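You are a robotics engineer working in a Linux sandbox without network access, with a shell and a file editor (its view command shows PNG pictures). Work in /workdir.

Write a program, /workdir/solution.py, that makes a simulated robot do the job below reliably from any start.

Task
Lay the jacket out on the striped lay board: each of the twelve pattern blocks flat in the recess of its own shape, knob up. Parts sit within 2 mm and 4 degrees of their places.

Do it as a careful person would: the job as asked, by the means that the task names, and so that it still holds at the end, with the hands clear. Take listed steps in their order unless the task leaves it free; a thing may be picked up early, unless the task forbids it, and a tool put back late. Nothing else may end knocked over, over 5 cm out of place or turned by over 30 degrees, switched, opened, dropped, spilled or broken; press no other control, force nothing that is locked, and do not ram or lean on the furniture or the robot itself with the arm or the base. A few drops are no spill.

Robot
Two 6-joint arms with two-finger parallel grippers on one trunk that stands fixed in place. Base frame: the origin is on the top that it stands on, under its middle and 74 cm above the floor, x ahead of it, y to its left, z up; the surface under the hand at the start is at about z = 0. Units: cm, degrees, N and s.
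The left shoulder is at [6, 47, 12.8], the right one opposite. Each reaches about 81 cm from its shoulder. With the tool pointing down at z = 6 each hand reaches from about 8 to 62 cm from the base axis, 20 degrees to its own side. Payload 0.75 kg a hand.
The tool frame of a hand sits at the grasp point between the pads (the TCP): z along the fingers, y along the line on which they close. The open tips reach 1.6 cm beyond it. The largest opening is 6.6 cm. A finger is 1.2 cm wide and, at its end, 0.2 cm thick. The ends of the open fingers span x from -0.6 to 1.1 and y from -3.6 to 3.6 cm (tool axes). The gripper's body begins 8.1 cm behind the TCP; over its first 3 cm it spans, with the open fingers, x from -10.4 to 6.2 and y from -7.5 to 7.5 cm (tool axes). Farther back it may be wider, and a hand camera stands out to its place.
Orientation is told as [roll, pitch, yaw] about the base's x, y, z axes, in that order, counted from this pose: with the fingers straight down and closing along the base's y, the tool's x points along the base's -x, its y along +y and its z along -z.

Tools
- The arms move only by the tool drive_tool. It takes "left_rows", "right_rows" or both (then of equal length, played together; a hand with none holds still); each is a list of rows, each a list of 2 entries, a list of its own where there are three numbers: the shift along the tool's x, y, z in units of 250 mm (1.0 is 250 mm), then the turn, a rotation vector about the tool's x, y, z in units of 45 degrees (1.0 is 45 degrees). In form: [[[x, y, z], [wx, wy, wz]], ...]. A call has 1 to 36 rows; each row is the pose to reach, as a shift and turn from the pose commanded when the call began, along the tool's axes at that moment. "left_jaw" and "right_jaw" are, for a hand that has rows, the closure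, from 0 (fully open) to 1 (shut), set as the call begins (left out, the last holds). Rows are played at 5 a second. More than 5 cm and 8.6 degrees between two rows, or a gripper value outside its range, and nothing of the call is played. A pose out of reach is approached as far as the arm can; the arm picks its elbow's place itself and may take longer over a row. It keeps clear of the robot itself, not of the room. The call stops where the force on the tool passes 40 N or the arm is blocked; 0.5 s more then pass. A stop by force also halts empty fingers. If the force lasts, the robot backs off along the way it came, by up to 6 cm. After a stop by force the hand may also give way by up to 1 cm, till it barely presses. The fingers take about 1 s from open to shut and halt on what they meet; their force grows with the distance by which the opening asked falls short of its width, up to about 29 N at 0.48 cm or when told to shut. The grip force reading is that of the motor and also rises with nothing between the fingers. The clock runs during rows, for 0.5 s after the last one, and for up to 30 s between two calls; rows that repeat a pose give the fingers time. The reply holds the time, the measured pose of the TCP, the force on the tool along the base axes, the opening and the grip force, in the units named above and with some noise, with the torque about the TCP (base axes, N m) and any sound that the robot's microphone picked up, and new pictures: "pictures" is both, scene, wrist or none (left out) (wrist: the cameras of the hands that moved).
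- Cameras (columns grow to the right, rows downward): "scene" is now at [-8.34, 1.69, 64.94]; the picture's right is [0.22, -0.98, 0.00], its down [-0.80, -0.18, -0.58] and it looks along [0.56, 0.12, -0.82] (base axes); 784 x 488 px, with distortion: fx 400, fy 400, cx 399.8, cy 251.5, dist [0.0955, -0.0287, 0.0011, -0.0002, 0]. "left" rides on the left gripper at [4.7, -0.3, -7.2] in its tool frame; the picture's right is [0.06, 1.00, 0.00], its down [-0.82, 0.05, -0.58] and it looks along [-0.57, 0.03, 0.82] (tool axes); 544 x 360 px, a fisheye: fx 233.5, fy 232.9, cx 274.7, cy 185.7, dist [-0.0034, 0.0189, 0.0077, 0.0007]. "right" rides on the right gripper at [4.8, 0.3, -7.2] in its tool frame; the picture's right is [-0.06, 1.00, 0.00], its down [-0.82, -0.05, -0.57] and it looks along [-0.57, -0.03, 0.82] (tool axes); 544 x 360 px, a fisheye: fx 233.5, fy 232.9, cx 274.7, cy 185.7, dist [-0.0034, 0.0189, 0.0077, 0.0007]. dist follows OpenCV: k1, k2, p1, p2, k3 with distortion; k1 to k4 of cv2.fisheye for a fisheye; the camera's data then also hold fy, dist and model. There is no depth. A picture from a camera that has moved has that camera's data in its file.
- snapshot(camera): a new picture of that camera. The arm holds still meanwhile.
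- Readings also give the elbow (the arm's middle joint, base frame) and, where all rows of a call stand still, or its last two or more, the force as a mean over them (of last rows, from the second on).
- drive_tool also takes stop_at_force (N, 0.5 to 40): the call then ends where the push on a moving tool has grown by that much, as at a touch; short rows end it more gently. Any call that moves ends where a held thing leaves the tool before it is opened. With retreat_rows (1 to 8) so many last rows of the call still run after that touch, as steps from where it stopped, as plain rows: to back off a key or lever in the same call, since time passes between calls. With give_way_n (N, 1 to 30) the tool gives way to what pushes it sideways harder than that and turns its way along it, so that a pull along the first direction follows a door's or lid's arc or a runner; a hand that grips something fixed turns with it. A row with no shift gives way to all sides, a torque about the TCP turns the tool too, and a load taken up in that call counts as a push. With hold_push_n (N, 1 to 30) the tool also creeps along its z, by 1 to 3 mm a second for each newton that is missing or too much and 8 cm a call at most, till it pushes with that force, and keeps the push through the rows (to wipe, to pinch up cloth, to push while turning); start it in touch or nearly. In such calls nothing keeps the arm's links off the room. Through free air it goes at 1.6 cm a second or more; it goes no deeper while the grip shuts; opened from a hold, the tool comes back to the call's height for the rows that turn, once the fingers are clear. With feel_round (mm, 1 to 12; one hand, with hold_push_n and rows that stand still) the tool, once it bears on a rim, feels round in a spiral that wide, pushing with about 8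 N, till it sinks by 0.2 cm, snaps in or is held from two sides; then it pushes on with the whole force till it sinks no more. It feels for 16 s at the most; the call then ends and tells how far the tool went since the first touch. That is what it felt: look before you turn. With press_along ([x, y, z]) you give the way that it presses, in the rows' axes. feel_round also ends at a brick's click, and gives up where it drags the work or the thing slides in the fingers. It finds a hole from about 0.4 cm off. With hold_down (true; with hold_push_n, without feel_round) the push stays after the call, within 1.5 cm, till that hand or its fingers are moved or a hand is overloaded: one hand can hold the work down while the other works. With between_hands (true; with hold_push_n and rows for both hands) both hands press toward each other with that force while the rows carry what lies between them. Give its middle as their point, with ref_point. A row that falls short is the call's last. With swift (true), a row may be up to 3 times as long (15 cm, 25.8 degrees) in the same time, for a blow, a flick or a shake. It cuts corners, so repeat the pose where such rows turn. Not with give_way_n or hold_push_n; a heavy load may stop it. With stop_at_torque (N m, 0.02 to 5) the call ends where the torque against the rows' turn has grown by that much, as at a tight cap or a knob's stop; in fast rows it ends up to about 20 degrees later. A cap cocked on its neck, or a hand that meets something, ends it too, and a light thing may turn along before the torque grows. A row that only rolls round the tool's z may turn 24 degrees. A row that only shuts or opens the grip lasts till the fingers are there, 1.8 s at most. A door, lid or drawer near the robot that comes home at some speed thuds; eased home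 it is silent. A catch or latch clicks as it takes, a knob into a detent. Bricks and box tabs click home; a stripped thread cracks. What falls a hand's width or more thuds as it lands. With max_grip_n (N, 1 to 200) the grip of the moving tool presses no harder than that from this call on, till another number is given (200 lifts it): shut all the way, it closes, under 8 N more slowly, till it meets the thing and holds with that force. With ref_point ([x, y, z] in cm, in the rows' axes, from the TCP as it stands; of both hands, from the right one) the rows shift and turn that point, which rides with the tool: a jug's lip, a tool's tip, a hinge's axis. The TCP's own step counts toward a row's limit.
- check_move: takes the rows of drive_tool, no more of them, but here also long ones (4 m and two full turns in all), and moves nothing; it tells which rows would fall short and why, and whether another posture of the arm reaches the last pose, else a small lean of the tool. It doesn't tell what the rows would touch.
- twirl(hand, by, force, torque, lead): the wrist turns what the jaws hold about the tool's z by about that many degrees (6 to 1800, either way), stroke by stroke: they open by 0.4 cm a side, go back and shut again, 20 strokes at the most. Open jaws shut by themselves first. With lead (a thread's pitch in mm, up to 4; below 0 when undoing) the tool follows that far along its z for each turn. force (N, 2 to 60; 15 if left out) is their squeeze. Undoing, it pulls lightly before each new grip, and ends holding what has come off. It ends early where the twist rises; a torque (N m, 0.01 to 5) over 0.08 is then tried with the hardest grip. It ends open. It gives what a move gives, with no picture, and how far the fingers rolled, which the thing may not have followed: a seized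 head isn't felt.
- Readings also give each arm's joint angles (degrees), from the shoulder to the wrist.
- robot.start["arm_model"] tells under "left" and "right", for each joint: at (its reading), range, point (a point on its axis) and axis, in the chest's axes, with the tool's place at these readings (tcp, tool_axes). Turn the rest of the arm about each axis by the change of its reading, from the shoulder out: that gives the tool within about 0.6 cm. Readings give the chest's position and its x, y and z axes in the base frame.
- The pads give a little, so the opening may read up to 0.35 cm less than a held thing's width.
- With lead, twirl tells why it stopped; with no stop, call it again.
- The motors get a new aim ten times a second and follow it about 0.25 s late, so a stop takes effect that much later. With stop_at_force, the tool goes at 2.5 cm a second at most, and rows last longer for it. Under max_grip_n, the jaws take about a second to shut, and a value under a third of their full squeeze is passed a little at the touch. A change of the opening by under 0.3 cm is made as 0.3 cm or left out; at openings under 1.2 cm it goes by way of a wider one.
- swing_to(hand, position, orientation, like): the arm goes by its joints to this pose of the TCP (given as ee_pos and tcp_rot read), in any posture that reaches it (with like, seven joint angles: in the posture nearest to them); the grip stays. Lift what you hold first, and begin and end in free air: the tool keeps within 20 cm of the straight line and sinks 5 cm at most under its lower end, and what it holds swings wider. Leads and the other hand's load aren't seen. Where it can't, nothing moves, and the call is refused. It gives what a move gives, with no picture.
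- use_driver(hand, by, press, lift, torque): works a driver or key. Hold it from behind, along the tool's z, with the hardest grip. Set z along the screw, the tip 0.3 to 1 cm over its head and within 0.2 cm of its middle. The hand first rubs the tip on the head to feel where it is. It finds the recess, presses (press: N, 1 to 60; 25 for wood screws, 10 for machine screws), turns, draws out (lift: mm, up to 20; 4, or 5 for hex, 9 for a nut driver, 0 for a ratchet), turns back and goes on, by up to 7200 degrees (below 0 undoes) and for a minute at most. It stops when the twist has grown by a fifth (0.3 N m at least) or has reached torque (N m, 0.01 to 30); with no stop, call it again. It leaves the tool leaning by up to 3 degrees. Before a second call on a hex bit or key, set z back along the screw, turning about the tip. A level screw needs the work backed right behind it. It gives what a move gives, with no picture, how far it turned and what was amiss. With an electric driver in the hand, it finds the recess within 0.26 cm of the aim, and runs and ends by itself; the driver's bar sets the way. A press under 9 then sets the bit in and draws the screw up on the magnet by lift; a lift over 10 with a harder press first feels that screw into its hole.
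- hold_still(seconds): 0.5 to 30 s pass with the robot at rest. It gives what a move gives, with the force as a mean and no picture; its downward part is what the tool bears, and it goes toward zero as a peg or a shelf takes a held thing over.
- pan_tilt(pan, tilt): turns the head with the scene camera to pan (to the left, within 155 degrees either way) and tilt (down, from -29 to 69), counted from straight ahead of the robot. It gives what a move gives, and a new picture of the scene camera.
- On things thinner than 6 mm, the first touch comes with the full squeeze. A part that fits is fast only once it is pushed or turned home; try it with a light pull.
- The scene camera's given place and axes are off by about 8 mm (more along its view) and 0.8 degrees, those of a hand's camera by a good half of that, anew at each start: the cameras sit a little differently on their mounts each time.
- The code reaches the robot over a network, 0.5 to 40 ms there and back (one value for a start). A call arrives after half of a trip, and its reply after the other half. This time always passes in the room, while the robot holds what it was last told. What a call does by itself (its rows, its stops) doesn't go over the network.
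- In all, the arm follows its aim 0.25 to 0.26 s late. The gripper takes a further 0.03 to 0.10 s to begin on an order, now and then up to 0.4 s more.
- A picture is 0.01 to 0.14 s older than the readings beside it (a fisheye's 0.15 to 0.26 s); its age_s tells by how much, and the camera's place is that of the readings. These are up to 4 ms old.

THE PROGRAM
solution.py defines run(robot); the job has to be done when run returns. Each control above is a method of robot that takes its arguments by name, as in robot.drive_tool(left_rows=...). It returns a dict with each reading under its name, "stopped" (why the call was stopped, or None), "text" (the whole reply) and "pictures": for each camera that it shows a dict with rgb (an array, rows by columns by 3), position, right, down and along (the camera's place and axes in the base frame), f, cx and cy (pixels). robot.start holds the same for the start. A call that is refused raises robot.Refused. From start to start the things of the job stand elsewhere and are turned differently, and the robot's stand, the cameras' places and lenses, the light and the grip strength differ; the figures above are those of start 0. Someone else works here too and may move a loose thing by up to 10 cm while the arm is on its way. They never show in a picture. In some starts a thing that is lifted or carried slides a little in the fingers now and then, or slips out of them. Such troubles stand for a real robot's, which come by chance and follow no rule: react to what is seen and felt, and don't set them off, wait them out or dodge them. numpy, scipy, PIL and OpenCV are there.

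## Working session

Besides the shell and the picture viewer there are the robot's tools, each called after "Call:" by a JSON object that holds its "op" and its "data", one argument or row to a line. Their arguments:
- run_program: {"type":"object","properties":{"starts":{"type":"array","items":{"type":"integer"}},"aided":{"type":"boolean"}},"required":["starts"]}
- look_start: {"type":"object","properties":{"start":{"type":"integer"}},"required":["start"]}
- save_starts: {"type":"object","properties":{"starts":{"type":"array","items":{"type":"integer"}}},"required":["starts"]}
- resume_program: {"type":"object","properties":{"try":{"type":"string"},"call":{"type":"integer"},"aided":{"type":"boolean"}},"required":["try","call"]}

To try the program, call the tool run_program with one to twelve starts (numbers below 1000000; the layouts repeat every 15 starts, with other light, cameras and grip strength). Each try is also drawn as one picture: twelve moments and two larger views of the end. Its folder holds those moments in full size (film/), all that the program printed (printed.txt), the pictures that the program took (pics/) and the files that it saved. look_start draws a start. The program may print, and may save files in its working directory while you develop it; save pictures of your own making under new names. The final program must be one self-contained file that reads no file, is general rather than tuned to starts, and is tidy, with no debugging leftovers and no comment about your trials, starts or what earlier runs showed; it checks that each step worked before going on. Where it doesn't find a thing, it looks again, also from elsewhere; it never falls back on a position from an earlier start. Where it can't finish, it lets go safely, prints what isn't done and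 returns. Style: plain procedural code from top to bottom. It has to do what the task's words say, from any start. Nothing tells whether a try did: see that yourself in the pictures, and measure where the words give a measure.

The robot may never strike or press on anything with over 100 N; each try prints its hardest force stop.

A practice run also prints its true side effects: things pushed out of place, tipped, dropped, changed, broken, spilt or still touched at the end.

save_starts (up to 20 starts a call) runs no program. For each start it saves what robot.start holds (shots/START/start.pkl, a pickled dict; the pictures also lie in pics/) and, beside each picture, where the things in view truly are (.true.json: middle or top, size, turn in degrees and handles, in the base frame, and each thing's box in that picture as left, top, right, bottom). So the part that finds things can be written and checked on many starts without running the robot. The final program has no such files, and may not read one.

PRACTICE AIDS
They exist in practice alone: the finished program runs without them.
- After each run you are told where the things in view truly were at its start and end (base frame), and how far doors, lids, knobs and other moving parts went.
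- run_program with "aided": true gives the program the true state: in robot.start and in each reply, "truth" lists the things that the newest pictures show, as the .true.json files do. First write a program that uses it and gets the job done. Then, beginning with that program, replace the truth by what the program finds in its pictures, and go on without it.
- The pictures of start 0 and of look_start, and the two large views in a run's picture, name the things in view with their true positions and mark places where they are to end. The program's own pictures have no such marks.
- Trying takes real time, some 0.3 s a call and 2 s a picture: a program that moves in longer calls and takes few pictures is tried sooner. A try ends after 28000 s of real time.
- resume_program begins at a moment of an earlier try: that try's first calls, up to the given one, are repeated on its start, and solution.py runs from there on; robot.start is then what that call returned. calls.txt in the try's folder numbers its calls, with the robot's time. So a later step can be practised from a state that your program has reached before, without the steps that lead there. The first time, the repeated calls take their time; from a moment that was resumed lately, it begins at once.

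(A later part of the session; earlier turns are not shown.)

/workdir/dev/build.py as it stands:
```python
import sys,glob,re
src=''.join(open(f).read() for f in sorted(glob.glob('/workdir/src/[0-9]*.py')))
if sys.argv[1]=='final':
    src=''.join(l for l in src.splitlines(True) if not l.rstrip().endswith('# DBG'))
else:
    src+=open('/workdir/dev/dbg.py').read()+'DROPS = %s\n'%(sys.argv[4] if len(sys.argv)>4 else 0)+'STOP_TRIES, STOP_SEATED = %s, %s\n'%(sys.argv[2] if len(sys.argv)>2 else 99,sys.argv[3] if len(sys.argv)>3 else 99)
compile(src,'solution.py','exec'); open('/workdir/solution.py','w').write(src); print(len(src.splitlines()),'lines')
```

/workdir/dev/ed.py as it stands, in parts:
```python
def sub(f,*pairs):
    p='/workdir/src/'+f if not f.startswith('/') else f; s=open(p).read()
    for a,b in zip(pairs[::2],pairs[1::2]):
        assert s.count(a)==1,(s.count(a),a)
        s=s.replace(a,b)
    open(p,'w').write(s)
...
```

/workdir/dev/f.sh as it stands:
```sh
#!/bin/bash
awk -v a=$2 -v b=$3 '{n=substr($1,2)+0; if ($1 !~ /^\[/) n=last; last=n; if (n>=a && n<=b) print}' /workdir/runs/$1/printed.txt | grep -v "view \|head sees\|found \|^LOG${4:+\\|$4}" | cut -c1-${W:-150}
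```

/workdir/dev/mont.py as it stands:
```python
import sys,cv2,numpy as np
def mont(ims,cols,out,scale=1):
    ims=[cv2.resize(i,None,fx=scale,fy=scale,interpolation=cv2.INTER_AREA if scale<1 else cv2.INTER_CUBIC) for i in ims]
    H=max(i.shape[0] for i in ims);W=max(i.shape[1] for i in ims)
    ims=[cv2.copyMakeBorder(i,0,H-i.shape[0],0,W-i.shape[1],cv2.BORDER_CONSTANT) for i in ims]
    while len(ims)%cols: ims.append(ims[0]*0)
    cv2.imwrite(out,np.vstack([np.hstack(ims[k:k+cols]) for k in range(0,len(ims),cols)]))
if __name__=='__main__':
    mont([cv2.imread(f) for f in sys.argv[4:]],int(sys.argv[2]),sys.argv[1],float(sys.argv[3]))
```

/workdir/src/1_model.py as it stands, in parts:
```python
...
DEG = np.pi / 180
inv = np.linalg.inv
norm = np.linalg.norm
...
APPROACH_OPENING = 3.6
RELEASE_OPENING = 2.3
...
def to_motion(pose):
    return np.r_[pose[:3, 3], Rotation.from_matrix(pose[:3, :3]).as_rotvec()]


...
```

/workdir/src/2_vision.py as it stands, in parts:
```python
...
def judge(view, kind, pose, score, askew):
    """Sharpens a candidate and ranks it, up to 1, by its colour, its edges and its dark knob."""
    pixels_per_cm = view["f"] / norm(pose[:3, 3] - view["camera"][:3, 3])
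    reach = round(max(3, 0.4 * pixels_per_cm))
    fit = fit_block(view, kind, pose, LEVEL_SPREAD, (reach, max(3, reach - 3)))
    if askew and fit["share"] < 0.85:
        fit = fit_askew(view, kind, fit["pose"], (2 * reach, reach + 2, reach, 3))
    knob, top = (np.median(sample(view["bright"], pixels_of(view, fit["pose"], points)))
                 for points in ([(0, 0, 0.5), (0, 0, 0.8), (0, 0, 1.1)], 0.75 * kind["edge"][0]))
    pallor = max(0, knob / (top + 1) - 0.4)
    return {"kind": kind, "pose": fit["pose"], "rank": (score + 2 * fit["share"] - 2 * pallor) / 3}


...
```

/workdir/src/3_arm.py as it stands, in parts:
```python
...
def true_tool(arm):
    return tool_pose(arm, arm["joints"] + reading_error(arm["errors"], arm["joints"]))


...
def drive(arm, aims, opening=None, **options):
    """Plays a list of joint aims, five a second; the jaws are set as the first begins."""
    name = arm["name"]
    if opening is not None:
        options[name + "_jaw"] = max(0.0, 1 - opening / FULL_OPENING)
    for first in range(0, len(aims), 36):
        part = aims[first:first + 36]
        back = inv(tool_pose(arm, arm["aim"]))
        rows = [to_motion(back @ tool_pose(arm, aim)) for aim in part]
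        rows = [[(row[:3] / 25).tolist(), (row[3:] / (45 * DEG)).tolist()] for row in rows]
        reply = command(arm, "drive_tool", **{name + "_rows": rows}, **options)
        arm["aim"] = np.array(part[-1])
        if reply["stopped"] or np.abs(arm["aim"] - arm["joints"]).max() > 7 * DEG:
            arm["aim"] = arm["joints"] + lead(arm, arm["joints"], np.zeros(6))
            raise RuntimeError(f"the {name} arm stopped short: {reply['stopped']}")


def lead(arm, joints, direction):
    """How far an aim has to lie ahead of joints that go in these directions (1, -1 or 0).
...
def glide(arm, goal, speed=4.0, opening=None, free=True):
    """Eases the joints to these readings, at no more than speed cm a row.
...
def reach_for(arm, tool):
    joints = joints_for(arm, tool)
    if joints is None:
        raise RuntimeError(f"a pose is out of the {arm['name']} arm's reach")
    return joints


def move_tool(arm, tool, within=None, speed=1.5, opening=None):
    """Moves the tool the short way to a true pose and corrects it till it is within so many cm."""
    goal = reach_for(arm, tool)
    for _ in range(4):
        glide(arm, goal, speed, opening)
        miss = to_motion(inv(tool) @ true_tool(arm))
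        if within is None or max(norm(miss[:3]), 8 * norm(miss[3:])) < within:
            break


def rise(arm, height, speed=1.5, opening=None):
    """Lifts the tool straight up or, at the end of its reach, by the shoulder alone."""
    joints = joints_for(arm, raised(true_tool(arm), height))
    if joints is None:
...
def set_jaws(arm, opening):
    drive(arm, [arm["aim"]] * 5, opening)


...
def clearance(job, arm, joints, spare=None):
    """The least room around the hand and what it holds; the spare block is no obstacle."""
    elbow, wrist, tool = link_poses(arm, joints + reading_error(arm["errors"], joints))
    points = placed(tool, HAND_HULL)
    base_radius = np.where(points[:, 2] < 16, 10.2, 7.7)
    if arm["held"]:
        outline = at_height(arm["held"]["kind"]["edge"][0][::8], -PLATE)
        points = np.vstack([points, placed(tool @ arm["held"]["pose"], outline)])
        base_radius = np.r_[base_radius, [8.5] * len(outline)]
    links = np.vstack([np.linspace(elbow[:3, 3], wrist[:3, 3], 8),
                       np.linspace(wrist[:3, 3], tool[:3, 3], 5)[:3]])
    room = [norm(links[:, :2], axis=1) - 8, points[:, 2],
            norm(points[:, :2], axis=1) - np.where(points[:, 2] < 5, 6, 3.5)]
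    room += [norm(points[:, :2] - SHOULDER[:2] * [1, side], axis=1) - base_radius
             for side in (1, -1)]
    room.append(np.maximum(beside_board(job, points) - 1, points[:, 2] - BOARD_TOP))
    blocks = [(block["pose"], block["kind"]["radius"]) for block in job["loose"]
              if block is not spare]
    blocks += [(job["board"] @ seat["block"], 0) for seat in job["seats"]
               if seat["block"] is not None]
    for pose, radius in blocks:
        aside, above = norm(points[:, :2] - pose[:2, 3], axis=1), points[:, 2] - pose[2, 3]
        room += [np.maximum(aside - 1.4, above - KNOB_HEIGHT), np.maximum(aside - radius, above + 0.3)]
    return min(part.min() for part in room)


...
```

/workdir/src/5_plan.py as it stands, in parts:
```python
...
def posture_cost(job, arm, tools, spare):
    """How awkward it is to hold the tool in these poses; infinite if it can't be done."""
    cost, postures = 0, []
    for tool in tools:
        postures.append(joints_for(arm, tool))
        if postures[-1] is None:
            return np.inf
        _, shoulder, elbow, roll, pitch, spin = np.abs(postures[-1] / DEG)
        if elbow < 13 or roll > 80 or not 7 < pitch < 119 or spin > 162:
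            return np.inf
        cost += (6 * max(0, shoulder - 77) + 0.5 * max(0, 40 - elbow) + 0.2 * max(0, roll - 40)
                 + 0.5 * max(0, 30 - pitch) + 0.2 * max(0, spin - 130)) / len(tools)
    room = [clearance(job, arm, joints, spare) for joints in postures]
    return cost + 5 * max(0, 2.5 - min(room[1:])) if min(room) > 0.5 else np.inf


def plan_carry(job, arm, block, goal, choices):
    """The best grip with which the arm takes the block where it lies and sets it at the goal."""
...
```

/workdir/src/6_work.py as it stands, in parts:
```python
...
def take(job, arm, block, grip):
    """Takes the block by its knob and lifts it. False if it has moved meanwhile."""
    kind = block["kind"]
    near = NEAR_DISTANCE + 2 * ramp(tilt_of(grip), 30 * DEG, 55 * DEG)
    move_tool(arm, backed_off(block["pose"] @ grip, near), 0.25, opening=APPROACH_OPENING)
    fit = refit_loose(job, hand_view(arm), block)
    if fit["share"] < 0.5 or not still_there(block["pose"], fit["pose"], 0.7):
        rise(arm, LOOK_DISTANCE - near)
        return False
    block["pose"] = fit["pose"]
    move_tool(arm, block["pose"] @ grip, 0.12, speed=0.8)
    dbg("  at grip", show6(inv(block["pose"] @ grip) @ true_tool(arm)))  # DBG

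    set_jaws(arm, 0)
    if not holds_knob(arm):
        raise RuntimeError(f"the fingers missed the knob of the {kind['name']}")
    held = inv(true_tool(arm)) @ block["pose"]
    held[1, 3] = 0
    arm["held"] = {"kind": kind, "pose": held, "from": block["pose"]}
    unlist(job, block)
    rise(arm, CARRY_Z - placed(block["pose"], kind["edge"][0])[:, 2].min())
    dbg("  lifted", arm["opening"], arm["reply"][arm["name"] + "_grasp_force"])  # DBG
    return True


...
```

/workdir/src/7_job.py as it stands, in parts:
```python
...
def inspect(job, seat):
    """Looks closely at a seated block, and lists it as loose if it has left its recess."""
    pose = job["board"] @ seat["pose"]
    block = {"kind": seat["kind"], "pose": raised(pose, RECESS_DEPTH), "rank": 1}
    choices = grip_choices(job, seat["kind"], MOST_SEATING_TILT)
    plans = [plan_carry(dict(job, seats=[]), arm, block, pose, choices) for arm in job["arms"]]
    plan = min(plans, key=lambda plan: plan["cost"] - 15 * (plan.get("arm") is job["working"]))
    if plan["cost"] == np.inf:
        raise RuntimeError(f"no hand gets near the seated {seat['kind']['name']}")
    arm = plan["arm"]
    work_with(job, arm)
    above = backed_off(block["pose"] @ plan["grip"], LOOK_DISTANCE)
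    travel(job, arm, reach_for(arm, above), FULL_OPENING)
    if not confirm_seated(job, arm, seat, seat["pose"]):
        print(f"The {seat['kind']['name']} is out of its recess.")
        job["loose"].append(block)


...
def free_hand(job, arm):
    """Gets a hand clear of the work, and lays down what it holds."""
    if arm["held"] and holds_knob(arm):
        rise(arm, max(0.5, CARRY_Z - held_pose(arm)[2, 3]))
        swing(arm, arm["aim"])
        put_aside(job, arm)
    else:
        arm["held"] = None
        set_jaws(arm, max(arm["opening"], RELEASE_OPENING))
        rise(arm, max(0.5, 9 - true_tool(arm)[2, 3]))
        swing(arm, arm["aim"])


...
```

```bash
cd /workdir && (python3 dev/tplan.py 0 1 2 3 4 5 6 7 > /tmp/p_old_a.txt & python3 dev/tplan.py 8 9 10 11 12 13 14 > /tmp/p_old_b.txt; wait) && python3 - <<'E'
exec(open('/workdir/dev/ed.py').read())
sub('3_arm.py','''    base_radius = np.where(points[:, 2] < 16, 10.2, 7.7)''','''    base_radius = np.interp(points[:, 2], (16, 19), (11, 8.2))''',
'''        if reply["stopped"] or np.abs(arm["aim"] - arm["joints"]).max() > 7 * DEG:
            arm["aim"] = arm["joints"] + lead(arm, arm["joints"], np.zeros(6))
            raise RuntimeError(f"the {name} arm stopped short: {reply['stopped']}")''',
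'''        if (reply["stopped"] or "out of reach" in reply["text"]
                or np.abs(arm["aim"] - arm["joints"]).max() > 7 * DEG):
            arm["aim"] = arm["joints"] + lead(arm, arm["joints"], np.zeros(6))
            raise RuntimeError(f"the {name} arm stopped short ({reply['stopped'] or 'out of reach'})")''',
'''    """Moves the tool the short way to a true pose and corrects it till it is within so many cm."""
    goal = reach_for(arm, tool)
    for _ in range(4):
        glide(arm, goal, speed, opening)
        miss = to_motion(inv(tool) @ true_tool(arm))
        if within is None or max(norm(miss[:3]), 8 * norm(miss[3:])) < within:
            break
''','''    """Moves the tool the short way to a true pose and corrects it till it is within so many cm.

    Gives the distance that is left.
    """
    goal = reach_for(arm, tool)
    for _ in range(4):
        glide(arm, goal, speed, opening)
        miss = to_motion(inv(tool) @ true_tool(arm))
        if within is None or max(norm(miss[:3]), 8 * norm(miss[3:])) < within:
            break
    return norm(miss[:3])
''')
sub('5_plan.py','0.5 * max(0, 40 - elbow)','0.6 * max(0, 48 - elbow)')
sub('6_work.py','''    move_tool(arm, block["pose"] @ grip, 0.12, speed=0.8)
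''','''    if move_tool(arm, block["pose"] @ grip, 0.12, speed=0.8) > 0.45:
        raise RuntimeError(f"the fingers don't get to the knob of the {kind['name']}")
''')
sub('7_job.py','''set_jaws(arm, max(arm["opening"], RELEASE_OPENING))''','''set_jaws(arm, max(arm["opening"], APPROACH_OPENING))''',
'''    plans = [plan_carry(dict(job, seats=[]), arm, block, pose, choices) for arm in job["arms"]]''',
'''    cleared = dict(job, seats=[], loose=[])
    plans = [plan_carry(cleared, arm, block, pose, choices) for arm in job["arms"]]''')
sub('2_vision.py','''    """Sharpens a candidate and ranks it, up to 1, by its colour, its edges and its dark knob."""''','''    """Sharpens a candidate and ranks it, up to 1, by its colour, its edges and its dark knob.

    One that may lie askew fits more easily, and ranks a little lower for it.
    """''','''    return {"kind": kind, "pose": fit["pose"], "rank": (score + 2 * fit["share"] - 2 * pallor) / 3}''',
'''    rank = (score + 2 * fit["share"] - 2 * pallor) / 3 - 0.04 * askew
    return {"kind": kind, "pose": fit["pose"], "rank": rank}''')
E
(python3 dev/tplan.py 0 1 2 3 4 5 6 7 > /tmp/p_new_a.txt & python3 dev/tplan.py 8 9 10 11 12 13 14 > /tmp/p_new_b.txt; wait); for f in old new; do cat /tmp/p_${f}_?.txt | python3 -c "
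import sys,re
for l in sys.stdin:
    t=[int(x) for x in re.findall(r' t(\d+)',l)]
    print(l.split()[0],'n',len(t),'sum',sum(t),'shifts',l.count('SHIFT'),'STUCK' if 'STUCK' in l else '',end=' | ')
print()"; done
```

```text
0 n 13 sum 164 shifts 1  | 1 n 13 sum 144 shifts 1  | 2 n 14 sum 208 shifts 2  | 3 n 14 sum 156 shifts 2  | 4 n 14 sum 216 shifts 2  | 5 n 13 sum 112 shifts 1  | 6 n 14 sum 160 shifts 2  | 7 n 14 sum 72 shifts 2  | 8 n 13 sum 132 shifts 1  | 9 n 13 sum 140 shifts 1  | 10 n 15 sum 136 shifts 3  | 11 n 14 sum 184 shifts 2  | 12 n 13 sum 172 shifts 1  | 13 n 13 sum 84 shifts 1  | 14 n 13 sum 88 shifts 1  | 
0 n 13 sum 184 shifts 1  | 1 n 13 sum 156 shifts 1  | 2 n 14 sum 228 shifts 2  | 3 n 14 sum 176 shifts 2  | 4 n 14 sum 240 shifts 2  | 5 n 13 sum 124 shifts 1  | 6 n 14 sum 180 shifts 2  | 7 n 14 sum 88 shifts 2  | 8 n 13 sum 160 shifts 1  | 9 n 13 sum 176 shifts 1  | 10 n 15 sum 164 shifts 3  | 11 n 14 sum 212 shifts 2  | 12 n 13 sum 196 shifts 1  | 13 n 13 sum 116 shifts 1  | 14 n 13 sum 104 shifts 1  | 
```

```bash
cd /workdir && grep -n "green forepart" runs/015_start115/printed.txt | cut -c1-170; W=140 dev/f.sh 015_start115 255 290 | grep -v candidate | head -50
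```

```text
31:[28 83s] found green forepart 0.95 (8.93 20.45 0.71 yaw -48.7 tilt 0.0)
204:[190 413s] found green forepart 0.95 (8.93 20.45 0.71 yaw -48.7 tilt 0.0)
282:[268 553s] PLAN green forepart right tilt 32 heading 150 seat (8.93 20.45 0.71 yaw -48.7 tilt 0.0) -> (34.73 -17.16 2.40 yaw 172.8 tilt 0.0)
284:[270 562s]    fit green forepart 225 0.99 <-0.0 -0.0 0.1 mm -0.09 -0.18 -0.09>
285:[270 562s]     candidate green forepart 0.92
286:[270 562s]   look green forepart (8.88 20.53 0.60 yaw -48.6 tilt 0.2) moved <-1.0 0.1 -1.1 mm -0.09 -0.22 0.03>
288:[272 564s]    fit green forepart 197 1.00 <0.0 0.2 0.2 mm -0.08 0.00 0.00>
292:[279 582s]    fit green forepart 146 0.99 <-0.1 0.1 0.2 mm 0.06 -0.15 0.04>
295:[283 587s]    fit green forepart 146 0.99 <-0.0 0.1 0.0 mm -0.12 -0.02 -0.06>
302:[292 600s]    fit green forepart 211 1.00 <-0.3 0.6 -0.2 mm -0.28 -0.23 -0.04>
370:[377 771s]    fit green forepart 241 0.99 <-0.5 -1.7 3.5 mm -4.61 -0.33 -1.61>
372:The green forepart is out of its recess.
382:[386 786s] found green forepart 0.94 (34.26 -16.83 3.57 yaw 170.9 tilt 8.9)
419:[404 824s] found green forepart 0.94 (34.39 -16.88 3.40 yaw 170.9 tilt 8.1)
430:[404 824s] PLAN green forepart right tilt 0 heading -90 seat (34.39 -16.88 3.40 yaw 170.9 tilt 8.1) -> (34.73 -17.16 2.40 yaw 172.8 tilt 0.0)
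432:[406 830s]    fit green forepart 261 0.99 <-0.0 -0.0 -0.0 mm -0.01 -0.01 0.00>
433:[406 830s]     candidate green forepart 0.94
434:[406 830s]   look green forepart (34.78 -17.01 2.77 yaw 171.1 tilt 5.9) moved <-4.2 1.6 -6.1 mm 2.11 0.49 0.27>
436:[408 833s]    fit green forepart 202 0.99 <0.2 0.0 0.1 mm -0.31 0.33 -0.03>
440:[413 841s]    fit green forepart 168 0.93 <0.0 -0.2 0.1 mm 0.02 0.10 0.55>
443:[418 848s]    fit green forepart 179 0.99 <-0.0 -0.0 0.1 mm -0.21 -0.08 0.03>
450:[428 862s]    fit green forepart 236 1.00 <-0.6 -0.4 -0.4 mm 0.87 -0.04 0.00>
453:[430 864s]    fit green forepart 257 1.00 <-0.6 -0.4 -0.4 mm 0.90 -0.01 -0.02>
491:[454 907s]    head sees green forepart 1.00
[255 535s]    fit tan collar 41 1.00 <-0.3 0.3 0.2 mm 0.02 0.04 -0.82>
[255 535s]    board 522 0.89 <0.2 -0.4 0.2 mm 0.07 0.12 0.05>
[260 541s]    fit tan collar 47 0.96 <0.0 -0.1 0.1 mm -0.04 -0.08 -0.01>
[260 541s]    board 338 0.81 <-0.1 0.1 -0.3 mm 0.03 -0.03 -0.03>
[260 541s]   hover miss True <-0.1 0.3 11.7 mm 0.05 0.08 0.02>
[261 543s]   low miss <-0.2 0.2 8.1 mm 0.12 0.15 -0.26>
[262 544s]   bearing <0.4 -0.1 2.9 mm 0.29 -0.09 -0.23> ('F', [0.0, 0.4, 1.9])
[263 546s]   pressed <-0.1 -0.3 -0.7 mm -0.03 0.10 0.19> ('F', [-0.2, 2.7, 11.0])
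[268 553s]    fit tan collar 122 0.98 <-0.2 -0.1 -0.9 mm -1.09 0.25 -0.32>
[268 553s]   confirm <-0.2 -0.1 -0.9 mm -1.09 0.25 -0.32>
[268 553s] PLAN green forepart right tilt 32 heading 150 seat (8.93 20.45 0.71 yaw -48.7 tilt 0.0) -> (34.73 -17.16 2.40 yaw 172.8 tilt 0.0)
[270 562s]    fit green forepart 225 0.99 <-0.0 -0.0 0.1 mm -0.09 -0.18 -0.09>
[270 562s]   look green forepart (8.88 20.53 0.60 yaw -48.6 tilt 0.2) moved <-1.0 0.1 -1.1 mm -0.09 -0.22 0.03>
[272 564s]    fit green forepart 197 1.00 <0.0 0.2 0.2 mm -0.08 0.00 0.00>
[274 568s]   at grip <0.3 -0.6 0.9 mm 0.19 0.19 -0.23>
[276 572s]   lifted 1.13 20.2
[279 582s]    fit green forepart 146 0.99 <-0.1 0.1 0.2 mm 0.06 -0.15 0.04>
[279 582s]    board 166 0.77 <0.2 -0.1 -0.1 mm 0.04 0.15 -0.10>
[283 587s]    fit green forepart 146 0.99 <-0.0 0.1 0.0 mm -0.12 -0.02 -0.06>
[283 587s]    board 113 0.78 <-0.0 -0.0 -0.2 mm 0.08 -0.01 -0.04>
[283 587s]   hover miss True <-0.2 0.0 11.7 mm -0.14 0.05 -0.32>
[285 589s]   low miss <0.0 0.3 8.1 mm 0.01 -0.07 -0.02>
[286 591s]   bearing <0.1 0.9 1.3 mm 0.23 -0.13 0.19> ('F', [0.3, -0.6, 2.2])
[287 592s]   pressed <-0.3 1.1 -0.2 mm 0.32 0.01 0.10> ('F', [-2.8, -4.1, 9.3])
```

```bash
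cd /workdir && W=170 dev/f.sh 015_start115 287 404 "fit \|board \|candidate" | head -70; ls runs/015_start115/pics | grep png | awk '{n=substr($1,1,3)+0; if (n>=335 && n<=470) print}' | tr '\n' ' '
```

```text
[287 592s]   pressed <-0.3 1.1 -0.2 mm 0.32 0.01 0.10> ('F', [-2.8, -4.1, 9.3])
[292 600s]   confirm <-0.3 0.6 -0.2 mm -0.28 -0.23 -0.04>
[292 600s] PLAN green backpart left tilt 24 heading -60 shift (60.69 14.44 0.76 yaw 4.2 tilt 0.0) -> (56.00 18.00 0.75 yaw 49.9 tilt 0.0)
[295 611s]   look green backpart (60.70 14.37 0.93 yaw 4.5 tilt 0.3) moved <0.1 -0.7 1.6 mm 0.31 -0.12 0.26>
[300 618s]   at grip <-0.0 0.2 -0.5 mm -0.09 0.09 -0.06>
[302 622s]   lifted 1.13 20.1
[309 636s] PLAN green backpart left tilt 24 heading -160 seat (56.18 17.86 0.75 yaw 49.9 tilt 0.0) -> (37.04 -4.84 2.40 yaw 172.8 tilt 0.0)
[311 644s]   look green backpart (56.09 17.66 0.91 yaw 49.1 tilt 0.2) moved <-2.1 -0.6 1.6 mm 0.03 0.24 -0.73>
[318 653s]   at grip <0.2 -1.0 0.1 mm 0.48 -0.09 -0.01>
[320 657s]   lifted 1.12 19.3
[323 666s]       free 113 0.91 <-0.8 -0.5 -0.4 mm -0.31 -0.02 -0.01>
[328 673s]   hover miss True <-1.2 0.8 15.9 mm 0.54 0.06 0.12>
[332 679s]   low miss <0.1 -0.1 11.8 mm 0.17 -0.01 0.24>
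[333 681s]   bearing <0.4 -0.9 2.3 mm -0.32 0.15 -0.28> ('F', [0.5, -1.1, 4.6])
[334 683s]   pressed <-0.2 -0.7 2.2 mm -0.19 0.35 -0.20> ('F', [-1.6, -0.8, 9.1])
[335 689s]   stirred <0.6 -1.6 1.7 mm -0.25 -0.07 0.01> ('F', [-1.2, 3.6, 5.0])
[336 691s]   pressed <-0.3 -0.8 1.5 mm -0.22 0.12 -0.01> ('F', [-2.0, 4.0, 6.8])
[341 698s]   confirm <0.1 -1.1 -0.9 mm 0.20 0.21 0.11>
[341 698s] PLAN tan pocket left tilt 32 heading -20 shift (61.98 6.62 0.76 yaw -24.8 tilt 0.0) -> (47.00 15.00 0.75 yaw -27.0 tilt 0.0)
[343 703s]   look tan pocket (61.93 6.59 0.94 yaw -25.2 tilt 0.2) moved <-0.3 -0.5 1.8 mm -0.18 0.17 -0.38>
[346 708s]   at grip <-0.4 -0.7 0.1 mm 0.08 -0.06 0.25>
[348 712s]   lifted 1.12 19.9
[355 726s] PLAN tan pocket left tilt 0 heading -50 seat (47.11 14.91 0.75 yaw -27.2 tilt 0.0) -> (12.60 -1.44 2.40 yaw -7.2 tilt 0.0)
[357 730s]   look tan pocket (47.05 14.97 0.92 yaw -25.7 tilt 0.2) moved <-0.9 0.3 1.7 mm -0.18 0.11 1.43>
[360 735s]   at grip <0.4 0.7 0.1 mm -0.16 -0.06 -0.18>
[362 739s]   lifted 1.12 20.3
[366 747s]   hover miss True <0.3 0.4 11.0 mm 0.43 0.32 0.22>
[367 748s]   low miss <-0.1 0.1 8.1 mm 0.04 -0.09 -0.05>
[368 750s]   bearing <-0.3 0.3 3.1 mm 0.03 0.34 0.28> ('F', [-0.2, -0.8, 1.6])
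[369 752s]   pressed <-0.2 0.2 -0.3 mm -0.12 -0.01 0.03> ('F', [1.0, -3.1, 10.1])
[374 759s]   confirm <-0.8 -0.2 -0.6 mm 0.18 0.13 0.31>
[377 771s]   confirm <-0.5 -1.7 3.5 mm -4.61 -0.33 -1.61>
The green forepart is out of its recess.
[379 774s]   confirm <-0.4 -0.2 -0.6 mm 1.67 -0.24 0.21>
[381 777s]   confirm <0.7 0.1 -0.7 mm 1.43 -0.31 0.08>
Taking stock, as no hand gets near the seated tan backpart.
[388 794s]   confirm <-0.3 -0.5 -1.3 mm 0.34 0.07 0.08>
[390 796s]   confirm <0.0 0.8 -0.8 mm 0.10 0.04 0.15>
[392 799s]   confirm <0.1 -0.5 -0.8 mm 0.96 -0.39 -0.12>
[394 802s]   confirm <0.3 -1.2 -0.4 mm 1.56 -0.54 0.35>
[396 806s]   confirm <-0.7 0.5 -1.6 mm -0.41 -0.01 0.09>
[398 809s]   confirm <-0.1 0.4 -0.8 mm 1.24 -0.41 0.16>
[400 812s]   confirm <-1.0 0.2 -0.8 mm 0.48 0.07 -0.06>
[402 816s]   confirm <-0.0 -0.9 -0.6 mm 0.88 0.14 0.40>
[404 824s] PLAN green forepart right tilt 0 heading -90 seat (34.39 -16.88 3.40 yaw 170.9 tilt 8.1) -> (34.73 -17.16 2.40 yaw 172.8 tilt 0.0)
337_left.png 339_left.png 354_left.png 357_left.png 367_left.png 372_left.png 385_left.png 388_left.png 390_left.png 402_left.png 404_left.png 410_left.png 412_left.png 420_left.png 423_right.png 425_right.png 427_right.png 433_scene.png 435_right.png 437_right.png 439_right.png 441_right.png 443_right.png 445_right.png 447_right.png 449_right.png 451_scene.png 453_right.png 455_right.png 460_right.png 465_right.png 
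```

```bash
cd /workdir && ls runs/015_start115/pics | grep png | awk '{n=substr($1,1,3)+0; if (n>=300 && n<=336) print}' | tr '\n' ' '; P=runs/015_start115/pics; F=$(ls $P/*_right.png | awk -F/ '{n=substr($NF,1,3)+0; if (n>=300 && n<=336) print}' | tail -1); python3 dev/mont.py v/a.png 3 0.9 $F $P/367_left.png $P/372_left.png $P/385_left.png $P/420_left.png $P/423_right.png; grep '!!' runs/015_start115/printed.txt
```

```text
300_right.png 308_right.png 310_right.png 312_right.png 320_right.png 324_right.png 334_right.png 
```

View /workdir/v/a.png

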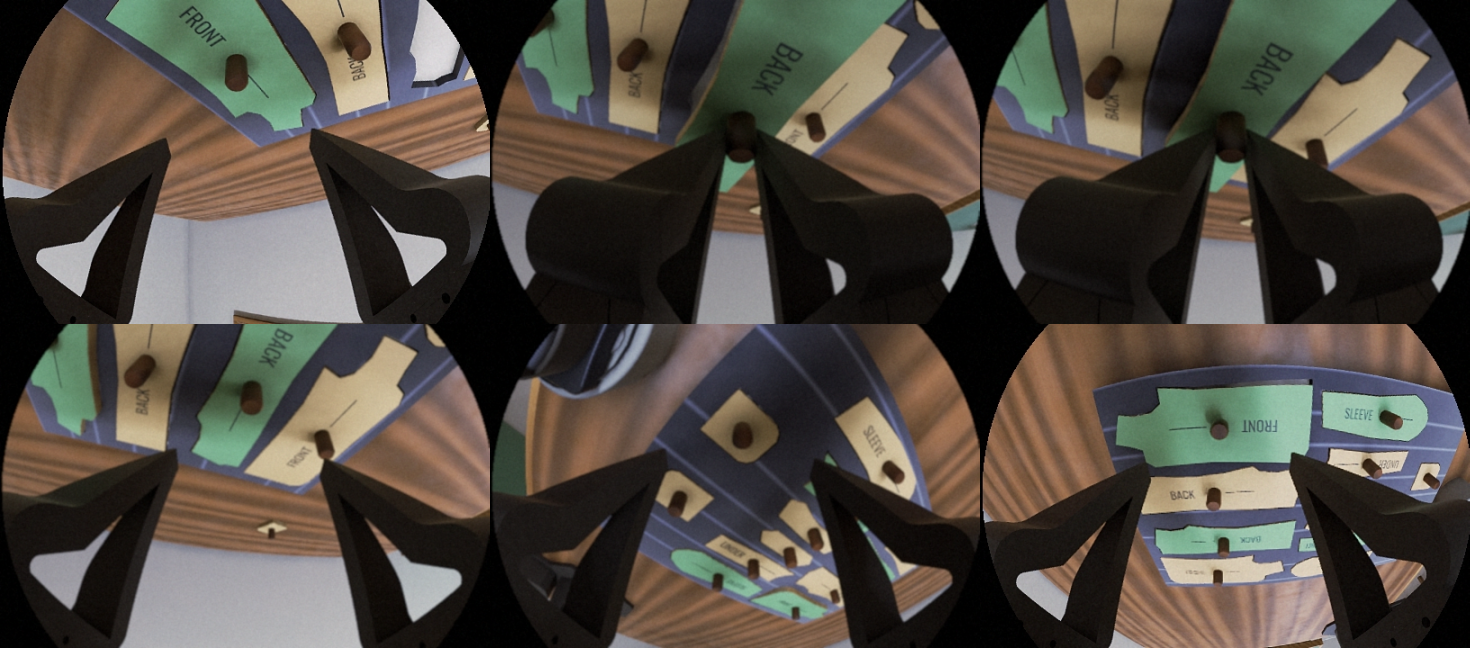

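```bash
cd /workdir && python3 dev/build.py dev 14 99 0 && cat dev/sum.py
```

```text
1792 lines
import sys,glob,re
for d in sorted(glob.glob('/workdir/runs/%s*'%sys.argv[1]),key=lambda d:int(d.split('start')[-1])):
    L=[l.rstrip() for l in open(d+'/printed.txt') if not l.startswith('LOG ') and l.strip()]
    n=lambda s:sum(s in l for l in L)
    print('==',d.split('/')[-1],'plans',n('PLAN'),'bearing',n('bearing'),'stirred',n('stirred'),'hoverF',n('hover miss False'),'|',L[-1][:150])
    for k,l in enumerate(L[:-1]):
        if not l.startswith('[') or '!!' in l: print('    ',L[k-1].split(']')[0][:12] if not l.startswith('[') else '',l[:200])
```

Call:
{"op": "run_program", "data": {
  "starts": [207,208,209,210,211,212,213,214,215,216,217,218]
}}

```text
start 207: the program ran to its end; ended at 915 s after 451 calls; force stops 0; side effects: none; picture: runs/017_start207/film.png
truly, at the start (base frame, cm): lay board middle [34.0, 1.4, 1.2], turned -79.0 degrees; forepart block middle [19.7, -32.0, 1.4], turned -45.0 degrees; backpart block middle [45.7, 38.1, 1.4], turned -103.0 degrees; backpart block middle [47.8, -30.5, 1.4], turned 99.0 degrees; forepart block middle [21.7, 35.8, 1.4], turned 61.0 degrees; sleeve block middle [35.1, 31.9, 1.4], turned -70.0 degrees; undersleeve block middle [64.7, -37.9, 1.4], turned -10.0 degrees; collar block middle [62.2, 3.5, 1.4], turned 74.0 degrees; belt block middle [64.4, -23.9, 1.4], turned 28.0 degrees; undersleeve block middle [57.7, 32.2, 1.4], turned 33.0 degrees; sleeve block middle [36.6, -40.4, 1.4], turned -86.0 degrees; pocket block middle [56.6, -16.4, 1.4], turned -91.0 degrees; pocket block middle [55.8, 20.4, 1.4], turned 176.0 degrees
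truly, at the end (base frame, cm): lay board middle [34.0, 1.4, 1.2], turned -79.0 degrees; forepart block middle [23.0, 9.4, 3.0], turned -79.0 degrees; backpart block middle [29.2, 10.5, 3.0], turned 101.0 degrees; backpart block middle [35.2, 11.8, 3.0], turned -79.0 degrees; forepart block middle [41.4, 12.9, 3.0], turned 101.0 degrees; sleeve block middle [24.9, -5.5, 3.0], turned 101.0 degrees; undersleeve block middle [29.5, -3.8, 3.0], turned -79.0 degrees; collar block middle [33.2, -2.5, 3.0], turned -79.0 degrees; belt block middle [36.3, -1.4, 3.0], turned 101.0 degrees; undersleeve block middle [40.1, -1.7, 3.0], turned 101.0 degrees; sleeve block middle [45.1, -1.5, 3.0], turned -79.0 degrees; pocket block middle [33.4, -13.8, 3.0], turned -79.0 degrees; pocket block middle [40.3, -12.5, 3.0], turned 101.0 degrees
-----------------------------------------------------------------------------------------------------------------------------------------------------------------------------------------------------------------------------------------------------------------------------------------------------------------------------------------------------------------------------------------------------------------------------------------------------------------------------------------------------------------------------------------------------------------------------------------------------------------------------------------------------------------------------------------------------------------------------------------------------------------------------------------------------------------------------------------------------------------------------------------------------------------------------------------------------------------------------------------------------------------------------------------------------------------------------------------------------------------------------------------------------------------------------------------------------------------------------------------------------------------------------------------------------------------------------------------------------------------------------------------------------------------------------------------------------------------------------------------------------------------------------------------------------------------------------------------------------------------------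----------------------------------------------------------------------------------------------------------------------------------------------------------------------------------------------------------------------------------------------------------------------------------------------------------------------------------------------------------------------------------------------------------------------------------------------------------------------------------------------------------------------------------------------------------------------------------------------------------------------------------------------------------------------------------------------------------------------------------------------------------------------------------------------------------------------------------------------------------------------------------------------------------------------------------------------------------------------------

start 208: the program ran to its end; ended at 854 s after 390 calls; force stops 0; side effects: none; picture: runs/017_start208/film.png
truly, at the start (base frame, cm): lay board middle [39.4, 1.4, 1.2], turned -157.0 degrees; forepart block middle [40.9, 36.8, 1.4], turned 108.0 degrees; backpart block middle [10.7, -28.9, 1.4], turned 83.0 degrees; backpart block middle [15.8, 32.3, 1.4], turned -90.0 degrees; forepart block middle [39.0, -30.8, 1.4], turned -155.0 degrees; sleeve block middle [25.7, -37.5, 1.4], turned 92.0 degrees; undersleeve block middle [3.3, 26.4, 1.4], turned 155.0 degrees; collar block middle [6.4, -9.6, 1.4], turned -101.0 degrees; belt block middle [-2.2, -15.4, 1.4], turned 59.0 degrees; undersleeve block middle [0.2, -31.6, 1.4], turned -18.0 degrees; sleeve block middle [28.3, 31.1, 1.4], turned 78.0 degrees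; pocket block middle [-1.3, 10.8, 1.4], turned -130.0 degrees; pocket block middle [0.2, -23.5, 1.4], turned -83.0 degrees
truly, at the end (base frame, cm): lay board middle [39.4, 1.4, 1.2], turned -157.0 degrees; forepart block middle [45.0, 13.9, 3.0], turned -157.0 degrees; backpart block middle [47.4, 8.2, 3.0], turned 23.0 degrees; backpart block middle [49.8, 2.4, 3.0], turned -157.0 degrees; forepart block middle [52.3, -3.4, 3.0], turned 23.0 degrees; sleeve block middle [30.8, 8.9, 3.0], turned 23.0 degrees; undersleeve block middle [33.4, 4.7, 3.0], turned -157.0 degrees; collar block middle [35.5, 1.4, 3.0], turned -157.0 degrees; belt block middle [37.1, -1.4, 3.0], turned -157.0 degrees; undersleeve block middle [37.7, -5.1, 3.0], turned 23.0 degrees; sleeve block middle [38.8, -10.0, 3.0], turned -157.0 degrees; pocket block middle [24.4, -1.1, 3.0], turned -157.0 degrees; pocket block middle [27.1, -7.7, 3.0], turned 23.0 degrees
---------------------------------------------------------------------------------------------------------------------------------------------------------------------------------------------------------------------------------------------------------------------------------------------------------------------------------------------------------------------------------------------------------------------------------------------------------------------------------------------------------------------------------------------------------------------------------------------------------------------------------------------------------------------------------------------------------------------------------------------------------------------------------------------------------------------------------------------------------------------------------------------------------------------------------------------------------------------------------------------------------------------------------------------------------------------------------------------------------------------------------------------------------------------------------------------------------------------------------------------------------------------------------------------------------------------------------------------------------------------------------------------------------------------------------------------------------------------------------------------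------------------------------------------------------------------------------------------------------------------------------------------------------------------------------------------------------------------------------------------------------------------------------------------------------------------------------------------------------------------------------------------------------------------------------------------------------------------------------------------------------------------------------------------------------------------------------------------------------------------------------------------------------------------------------------------------------------------------------------------------------------------------------------------------------------------------------------------------------------------------------------------------------------------------------------------------------------------------------------------------------------------------------------------------------------------------------------------------------

start 209: the program ran to its end; ended at 811 s after 419 calls; force stops 0; side effects: none; picture: runs/017_start209/film.png
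truly, at the start (base frame, cm): lay board middle [27.2, 16.2, 1.2], turned -87.0 degrees; forepart block middle [14.4, -14.3, 1.4], turned -32.0 degrees; backpart block middle [38.9, 49.8, 1.4], turned -80.0 degrees; backpart block middle [40.4, -29.4, 1.4], turned -72.0 degrees; forepart block middle [49.4, 59.8, 1.4], turned 97.0 degrees; sleeve block middle [24.0, 51.9, 1.4], turned -74.0 degrees; undersleeve block middle [48.0, -13.5, 1.4], turned -80.0 degrees; collar block middle [49.7, 20.4, 1.4], turned -149.0 degrees; belt block middle [47.0, 8.0, 1.4], turned -116.0 degrees; undersleeve block middle [45.6, 31.4, 1.4], turned -85.0 degrees; sleeve block middle [29.8, -12.5, 1.4], turned -64.0 degrees; pocket block middle [53.0, -2.9, 1.4], turned 111.0 degrees; pocket block middle [53.2, 33.6, 1.4], turned 115.0 degrees
truly, at the end (base frame, cm): lay board middle [27.2, 16.2, 1.2], turned -87.0 degrees; forepart block middle [17.4, 25.7, 3.0], turned -88.0 degrees; backpart block middle [23.7, 26.1, 3.0], turned 92.0 degrees; backpart block middle [29.9, 26.4, 3.0], turned -87.0 degrees; forepart block middle [36.3, 26.5, 3.0], turned 93.0 degrees; sleeve block middle [17.3, 10.8, 3.0], turned 93.0 degrees; undersleeve block middle [22.0, 11.8, 3.0], turned -87.0 degrees; collar block middle [25.8, 12.5, 3.0], turned -87.0 degrees; belt block middle [29.1, 13.0, 3.0], turned -87.0 degrees; undersleeve block middle [32.8, 12.3, 3.0], turned 92.0 degrees; sleeve block middle [37.6, 11.7, 3.0], turned -87.0 degrees; pocket block middle [24.4, 1.3, 3.0], turned -88.0 degrees; pocket block middle [31.5, 1.6, 3.0], turned 92.0 degrees
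------------------------------------------------------------------------------------------------------------------------------------------------------------------------------------------------------------------------------------------------------------------------------------------------------------------------------------------------------------------------------------------------------------------------------------------------------------------------------------------------------------------------------------------------------------------------------------------------------------------------------------------------------------------------------------------------------------------------------------------------------------------------------------------------------------------------------------------------------------------------------------------------------------------------------------------------------------------------------------------------------------------------------------------------------------------------------------------------------------------------------------------------------------------------------------------------------------------------------------------------------------------------------------------------------------------------------------------------------------------------------------------------------------------------------------------------------------------------------------------------------------------------------------------------------------------------------------------------------------------------------------------------------------------------------------------------------------------------------------------------------------------------------------------------------------------------------------------------------------------------------------------------------------------------------------------------------------------------------------------------------------------------------------------------------------------------------------------------------------------------------------------------------------------------------------------------------------------------------------------------------------------------------------------------------------------------------------------------------------------------------------------------------------------------------------------------------------------------------------------------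---------------------------------------------------------------------------------------------------

start 210: the program ran to its end; ended at 915 s after 447 calls; force stops 0; side effects: none; picture: runs/017_start210/film.png
truly, at the start (base frame, cm): lay board middle [27.0, 2.1, 1.2], turned -93.0 degrees; forepart block middle [29.1, -28.5, 1.4], turned 146.0 degrees; backpart block middle [52.4, 21.1, 1.4], turned -90.0 degrees; backpart block middle [43.5, -31.5, 1.4], turned 90.0 degrees; forepart block middle [17.3, 33.5, 1.4], turned 91.0 degrees; sleeve block middle [37.5, 32.2, 1.4], turned 14.0 degrees; undersleeve block middle [62.5, -36.5, 1.4], turned -154.0 degrees; collar block middle [58.7, 37.5, 1.4], turned 27.0 degrees; belt block middle [54.5, 7.6, 1.4], turned 174.0 degrees; undersleeve block middle [65.1, 23.7, 1.4], turned 166.0 degrees; sleeve block middle [65.0, -18.0, 1.4], turned 1.0 degrees; pocket block middle [53.1, -13.8, 1.4], turned 100.0 degrees; pocket block middle [69.7, 16.0, 1.4], turned 176.0 degrees
truly, at the end (base frame, cm): lay board middle [27.0, 2.1, 1.2], turned -93.0 degrees; forepart block middle [18.3, 12.7, 3.0], turned -93.0 degrees; backpart block middle [24.5, 12.3, 3.0], turned 87.0 degrees; backpart block middle [30.6, 12.0, 3.0], turned -93.0 degrees; forepart block middle [36.9, 11.6, 3.0], turned 87.0 degrees; sleeve block middle [16.5, -2.4, 3.0], turned 87.0 degrees; undersleeve block middle [21.5, -1.7, 3.0], turned -93.0 degrees; collar block middle [25.2, -1.4, 3.0], turned -93.0 degrees; belt block middle [28.6, -1.2, 3.0], turned 87.0 degrees; undersleeve block middle [32.2, -2.5, 3.0], turned 87.0 degrees; sleeve block middle [36.9, -3.4, 3.0], turned -94.0 degrees; pocket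 block middle [29.8, -12.9, 3.0], turned 88.0 degrees; pocket block middle [22.5, -12.4, 3.0], turned -94.0 degrees
----------------------------------------------------------------------------------------------------------------------------------------------------------------------------------------------------------------------------------------------------------------------------------------------------------------------------------------------------------------------------------------------------------------------------------------------------------------------------------------------------------------------------------------------------------------------------------------------------------------------------------------------------------------------------------------------------------------------------------------------------------------------------------------------------------------------------------------------------------------------------------------------------------------------------------------------------------------------------------------------------------------------------------------------------------------------------------------------------------------------------------------------------------------------------------------------------------------------------------------------------------------------------------------------------------------------------------------------------------------------------------------------------------------------------------------------------------------------------------------------------------------------------------------------------------------------------------------------------------------------------------------------------------------------------------------------------------------------------------------------------------------------------------------------------------------------------------------------------------------------------------------------------------------------------------------------------------------------------------------------------------------------------------------------------------------------------------------------------------------------------------------------------------------------------------------------------------------------------------------------------------------------------------------------------------------------------------------------------------------------------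-----------------------------------------------------------------------------------------------------------------------------------------------------------------------------------------------------------------------

start 211: the program ran to its end; ended at 842 s after 405 calls; force stops 0; side effects: none; picture: runs/017_start211/film.png
truly, at the start (base frame, cm): lay board middle [28.1, 2.9, 1.2], turned -171.0 degrees; forepart block middle [9.7, -30.7, 1.4], turned -26.0 degrees; backpart block middle [56.7, 16.1, 1.4], turned 106.0 degrees; backpart block middle [47.8, -32.3, 1.4], turned 84.0 degrees; forepart block middle [13.6, 26.6, 1.4], turned -16.0 degrees; sleeve block middle [29.9, 36.1, 1.4], turned -97.0 degrees; undersleeve block middle [57.5, -36.5, 1.4], turned -109.0 degrees; collar block middle [64.7, -1.4, 1.4], turned -23.0 degrees; belt block middle [40.8, -25.0, 1.4], turned 72.0 degrees; undersleeve block middle [57.5, 29.8, 1.4], turned -165.0 degrees; sleeve block middle [26.9, -25.3, 1.4], turned -132.0 degrees; pocket block middle [67.2, -21.6, 1.4], turned -10.0 degrees; pocket block middle [39.3, 24.8, 1.4], turned -169.0 degrees
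truly, at the end (base frame, cm): lay board middle [28.0, 2.8, 1.2], turned -171.0 degrees; forepart block middle [36.5, 13.7, 3.0], turned -171.0 degrees; backpart block middle [37.4, 7.3, 3.0], turned 9.0 degrees; backpart block middle [38.3, 1.3, 3.0], turned -171.0 degrees; forepart block middle [39.4, -4.9, 3.0], turned 9.0 degrees; sleeve block middle [21.4, 12.1, 3.0], turned 9.0 degrees; undersleeve block middle [23.1, 7.5, 3.0], turned -171.0 degrees; collar block middle [24.3, 3.8, 3.0], turned -171.0 degrees; belt block middle [25.2, 0.6, 3.0], turned -171.0 degrees; undersleeve block middle [24.7, -3.3, 3.0], turned 9.0 degrees; sleeve block middle [24.7, -8.1, 3.0], turned -171.0 degrees; pocket block middle [14.0, -3.1, 3.0], turned 9.0 degrees; pocket block middle [12.9, 4.0, 3.0], turned -171.0 degrees
--------------------------------------------------------------------------------------------------------------------------------------------------------------------------------------------------------------------------------------------------------------------------------------------------------------------------------------------------------------------------------------------------------------------------------------------------------------------------------------------------------------------------------------------------------------------------------------------------------------------------------------------------------------------------------------------------------------------------------------------------------------------------------------------------------------------------------------------------------------------------------------------------------------------------------------------------------------------------------------------------------------------------------------------------------------------------------------------------------------------------------------------------------------------------------------------------------------------------------------------------------------------------------------------------------------------------------------------------------------------------------------------------------------------------------------------------------------------------------------------------------------------------------------------------------------------------------------------------------------------------------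-------------------------------------------------------------------------------------------------------------------------------------------------------------------------------------------------------------------------------------------------------------------------------------------------------------------------------------------------------------------------------------------------------------------------------------------------------------------------------------------------------------------------------------------------------------------------------------------------------------------------------------------------------------------------------------------------------------------------------------------------------------------------------------------------------------------------------------------------------------------------------------------------------------------------------------------------------------------

start 212: the program ran to its end; ended at 777 s after 407 calls; force stops 0; side effects: none; picture: runs/017_start212/film.png
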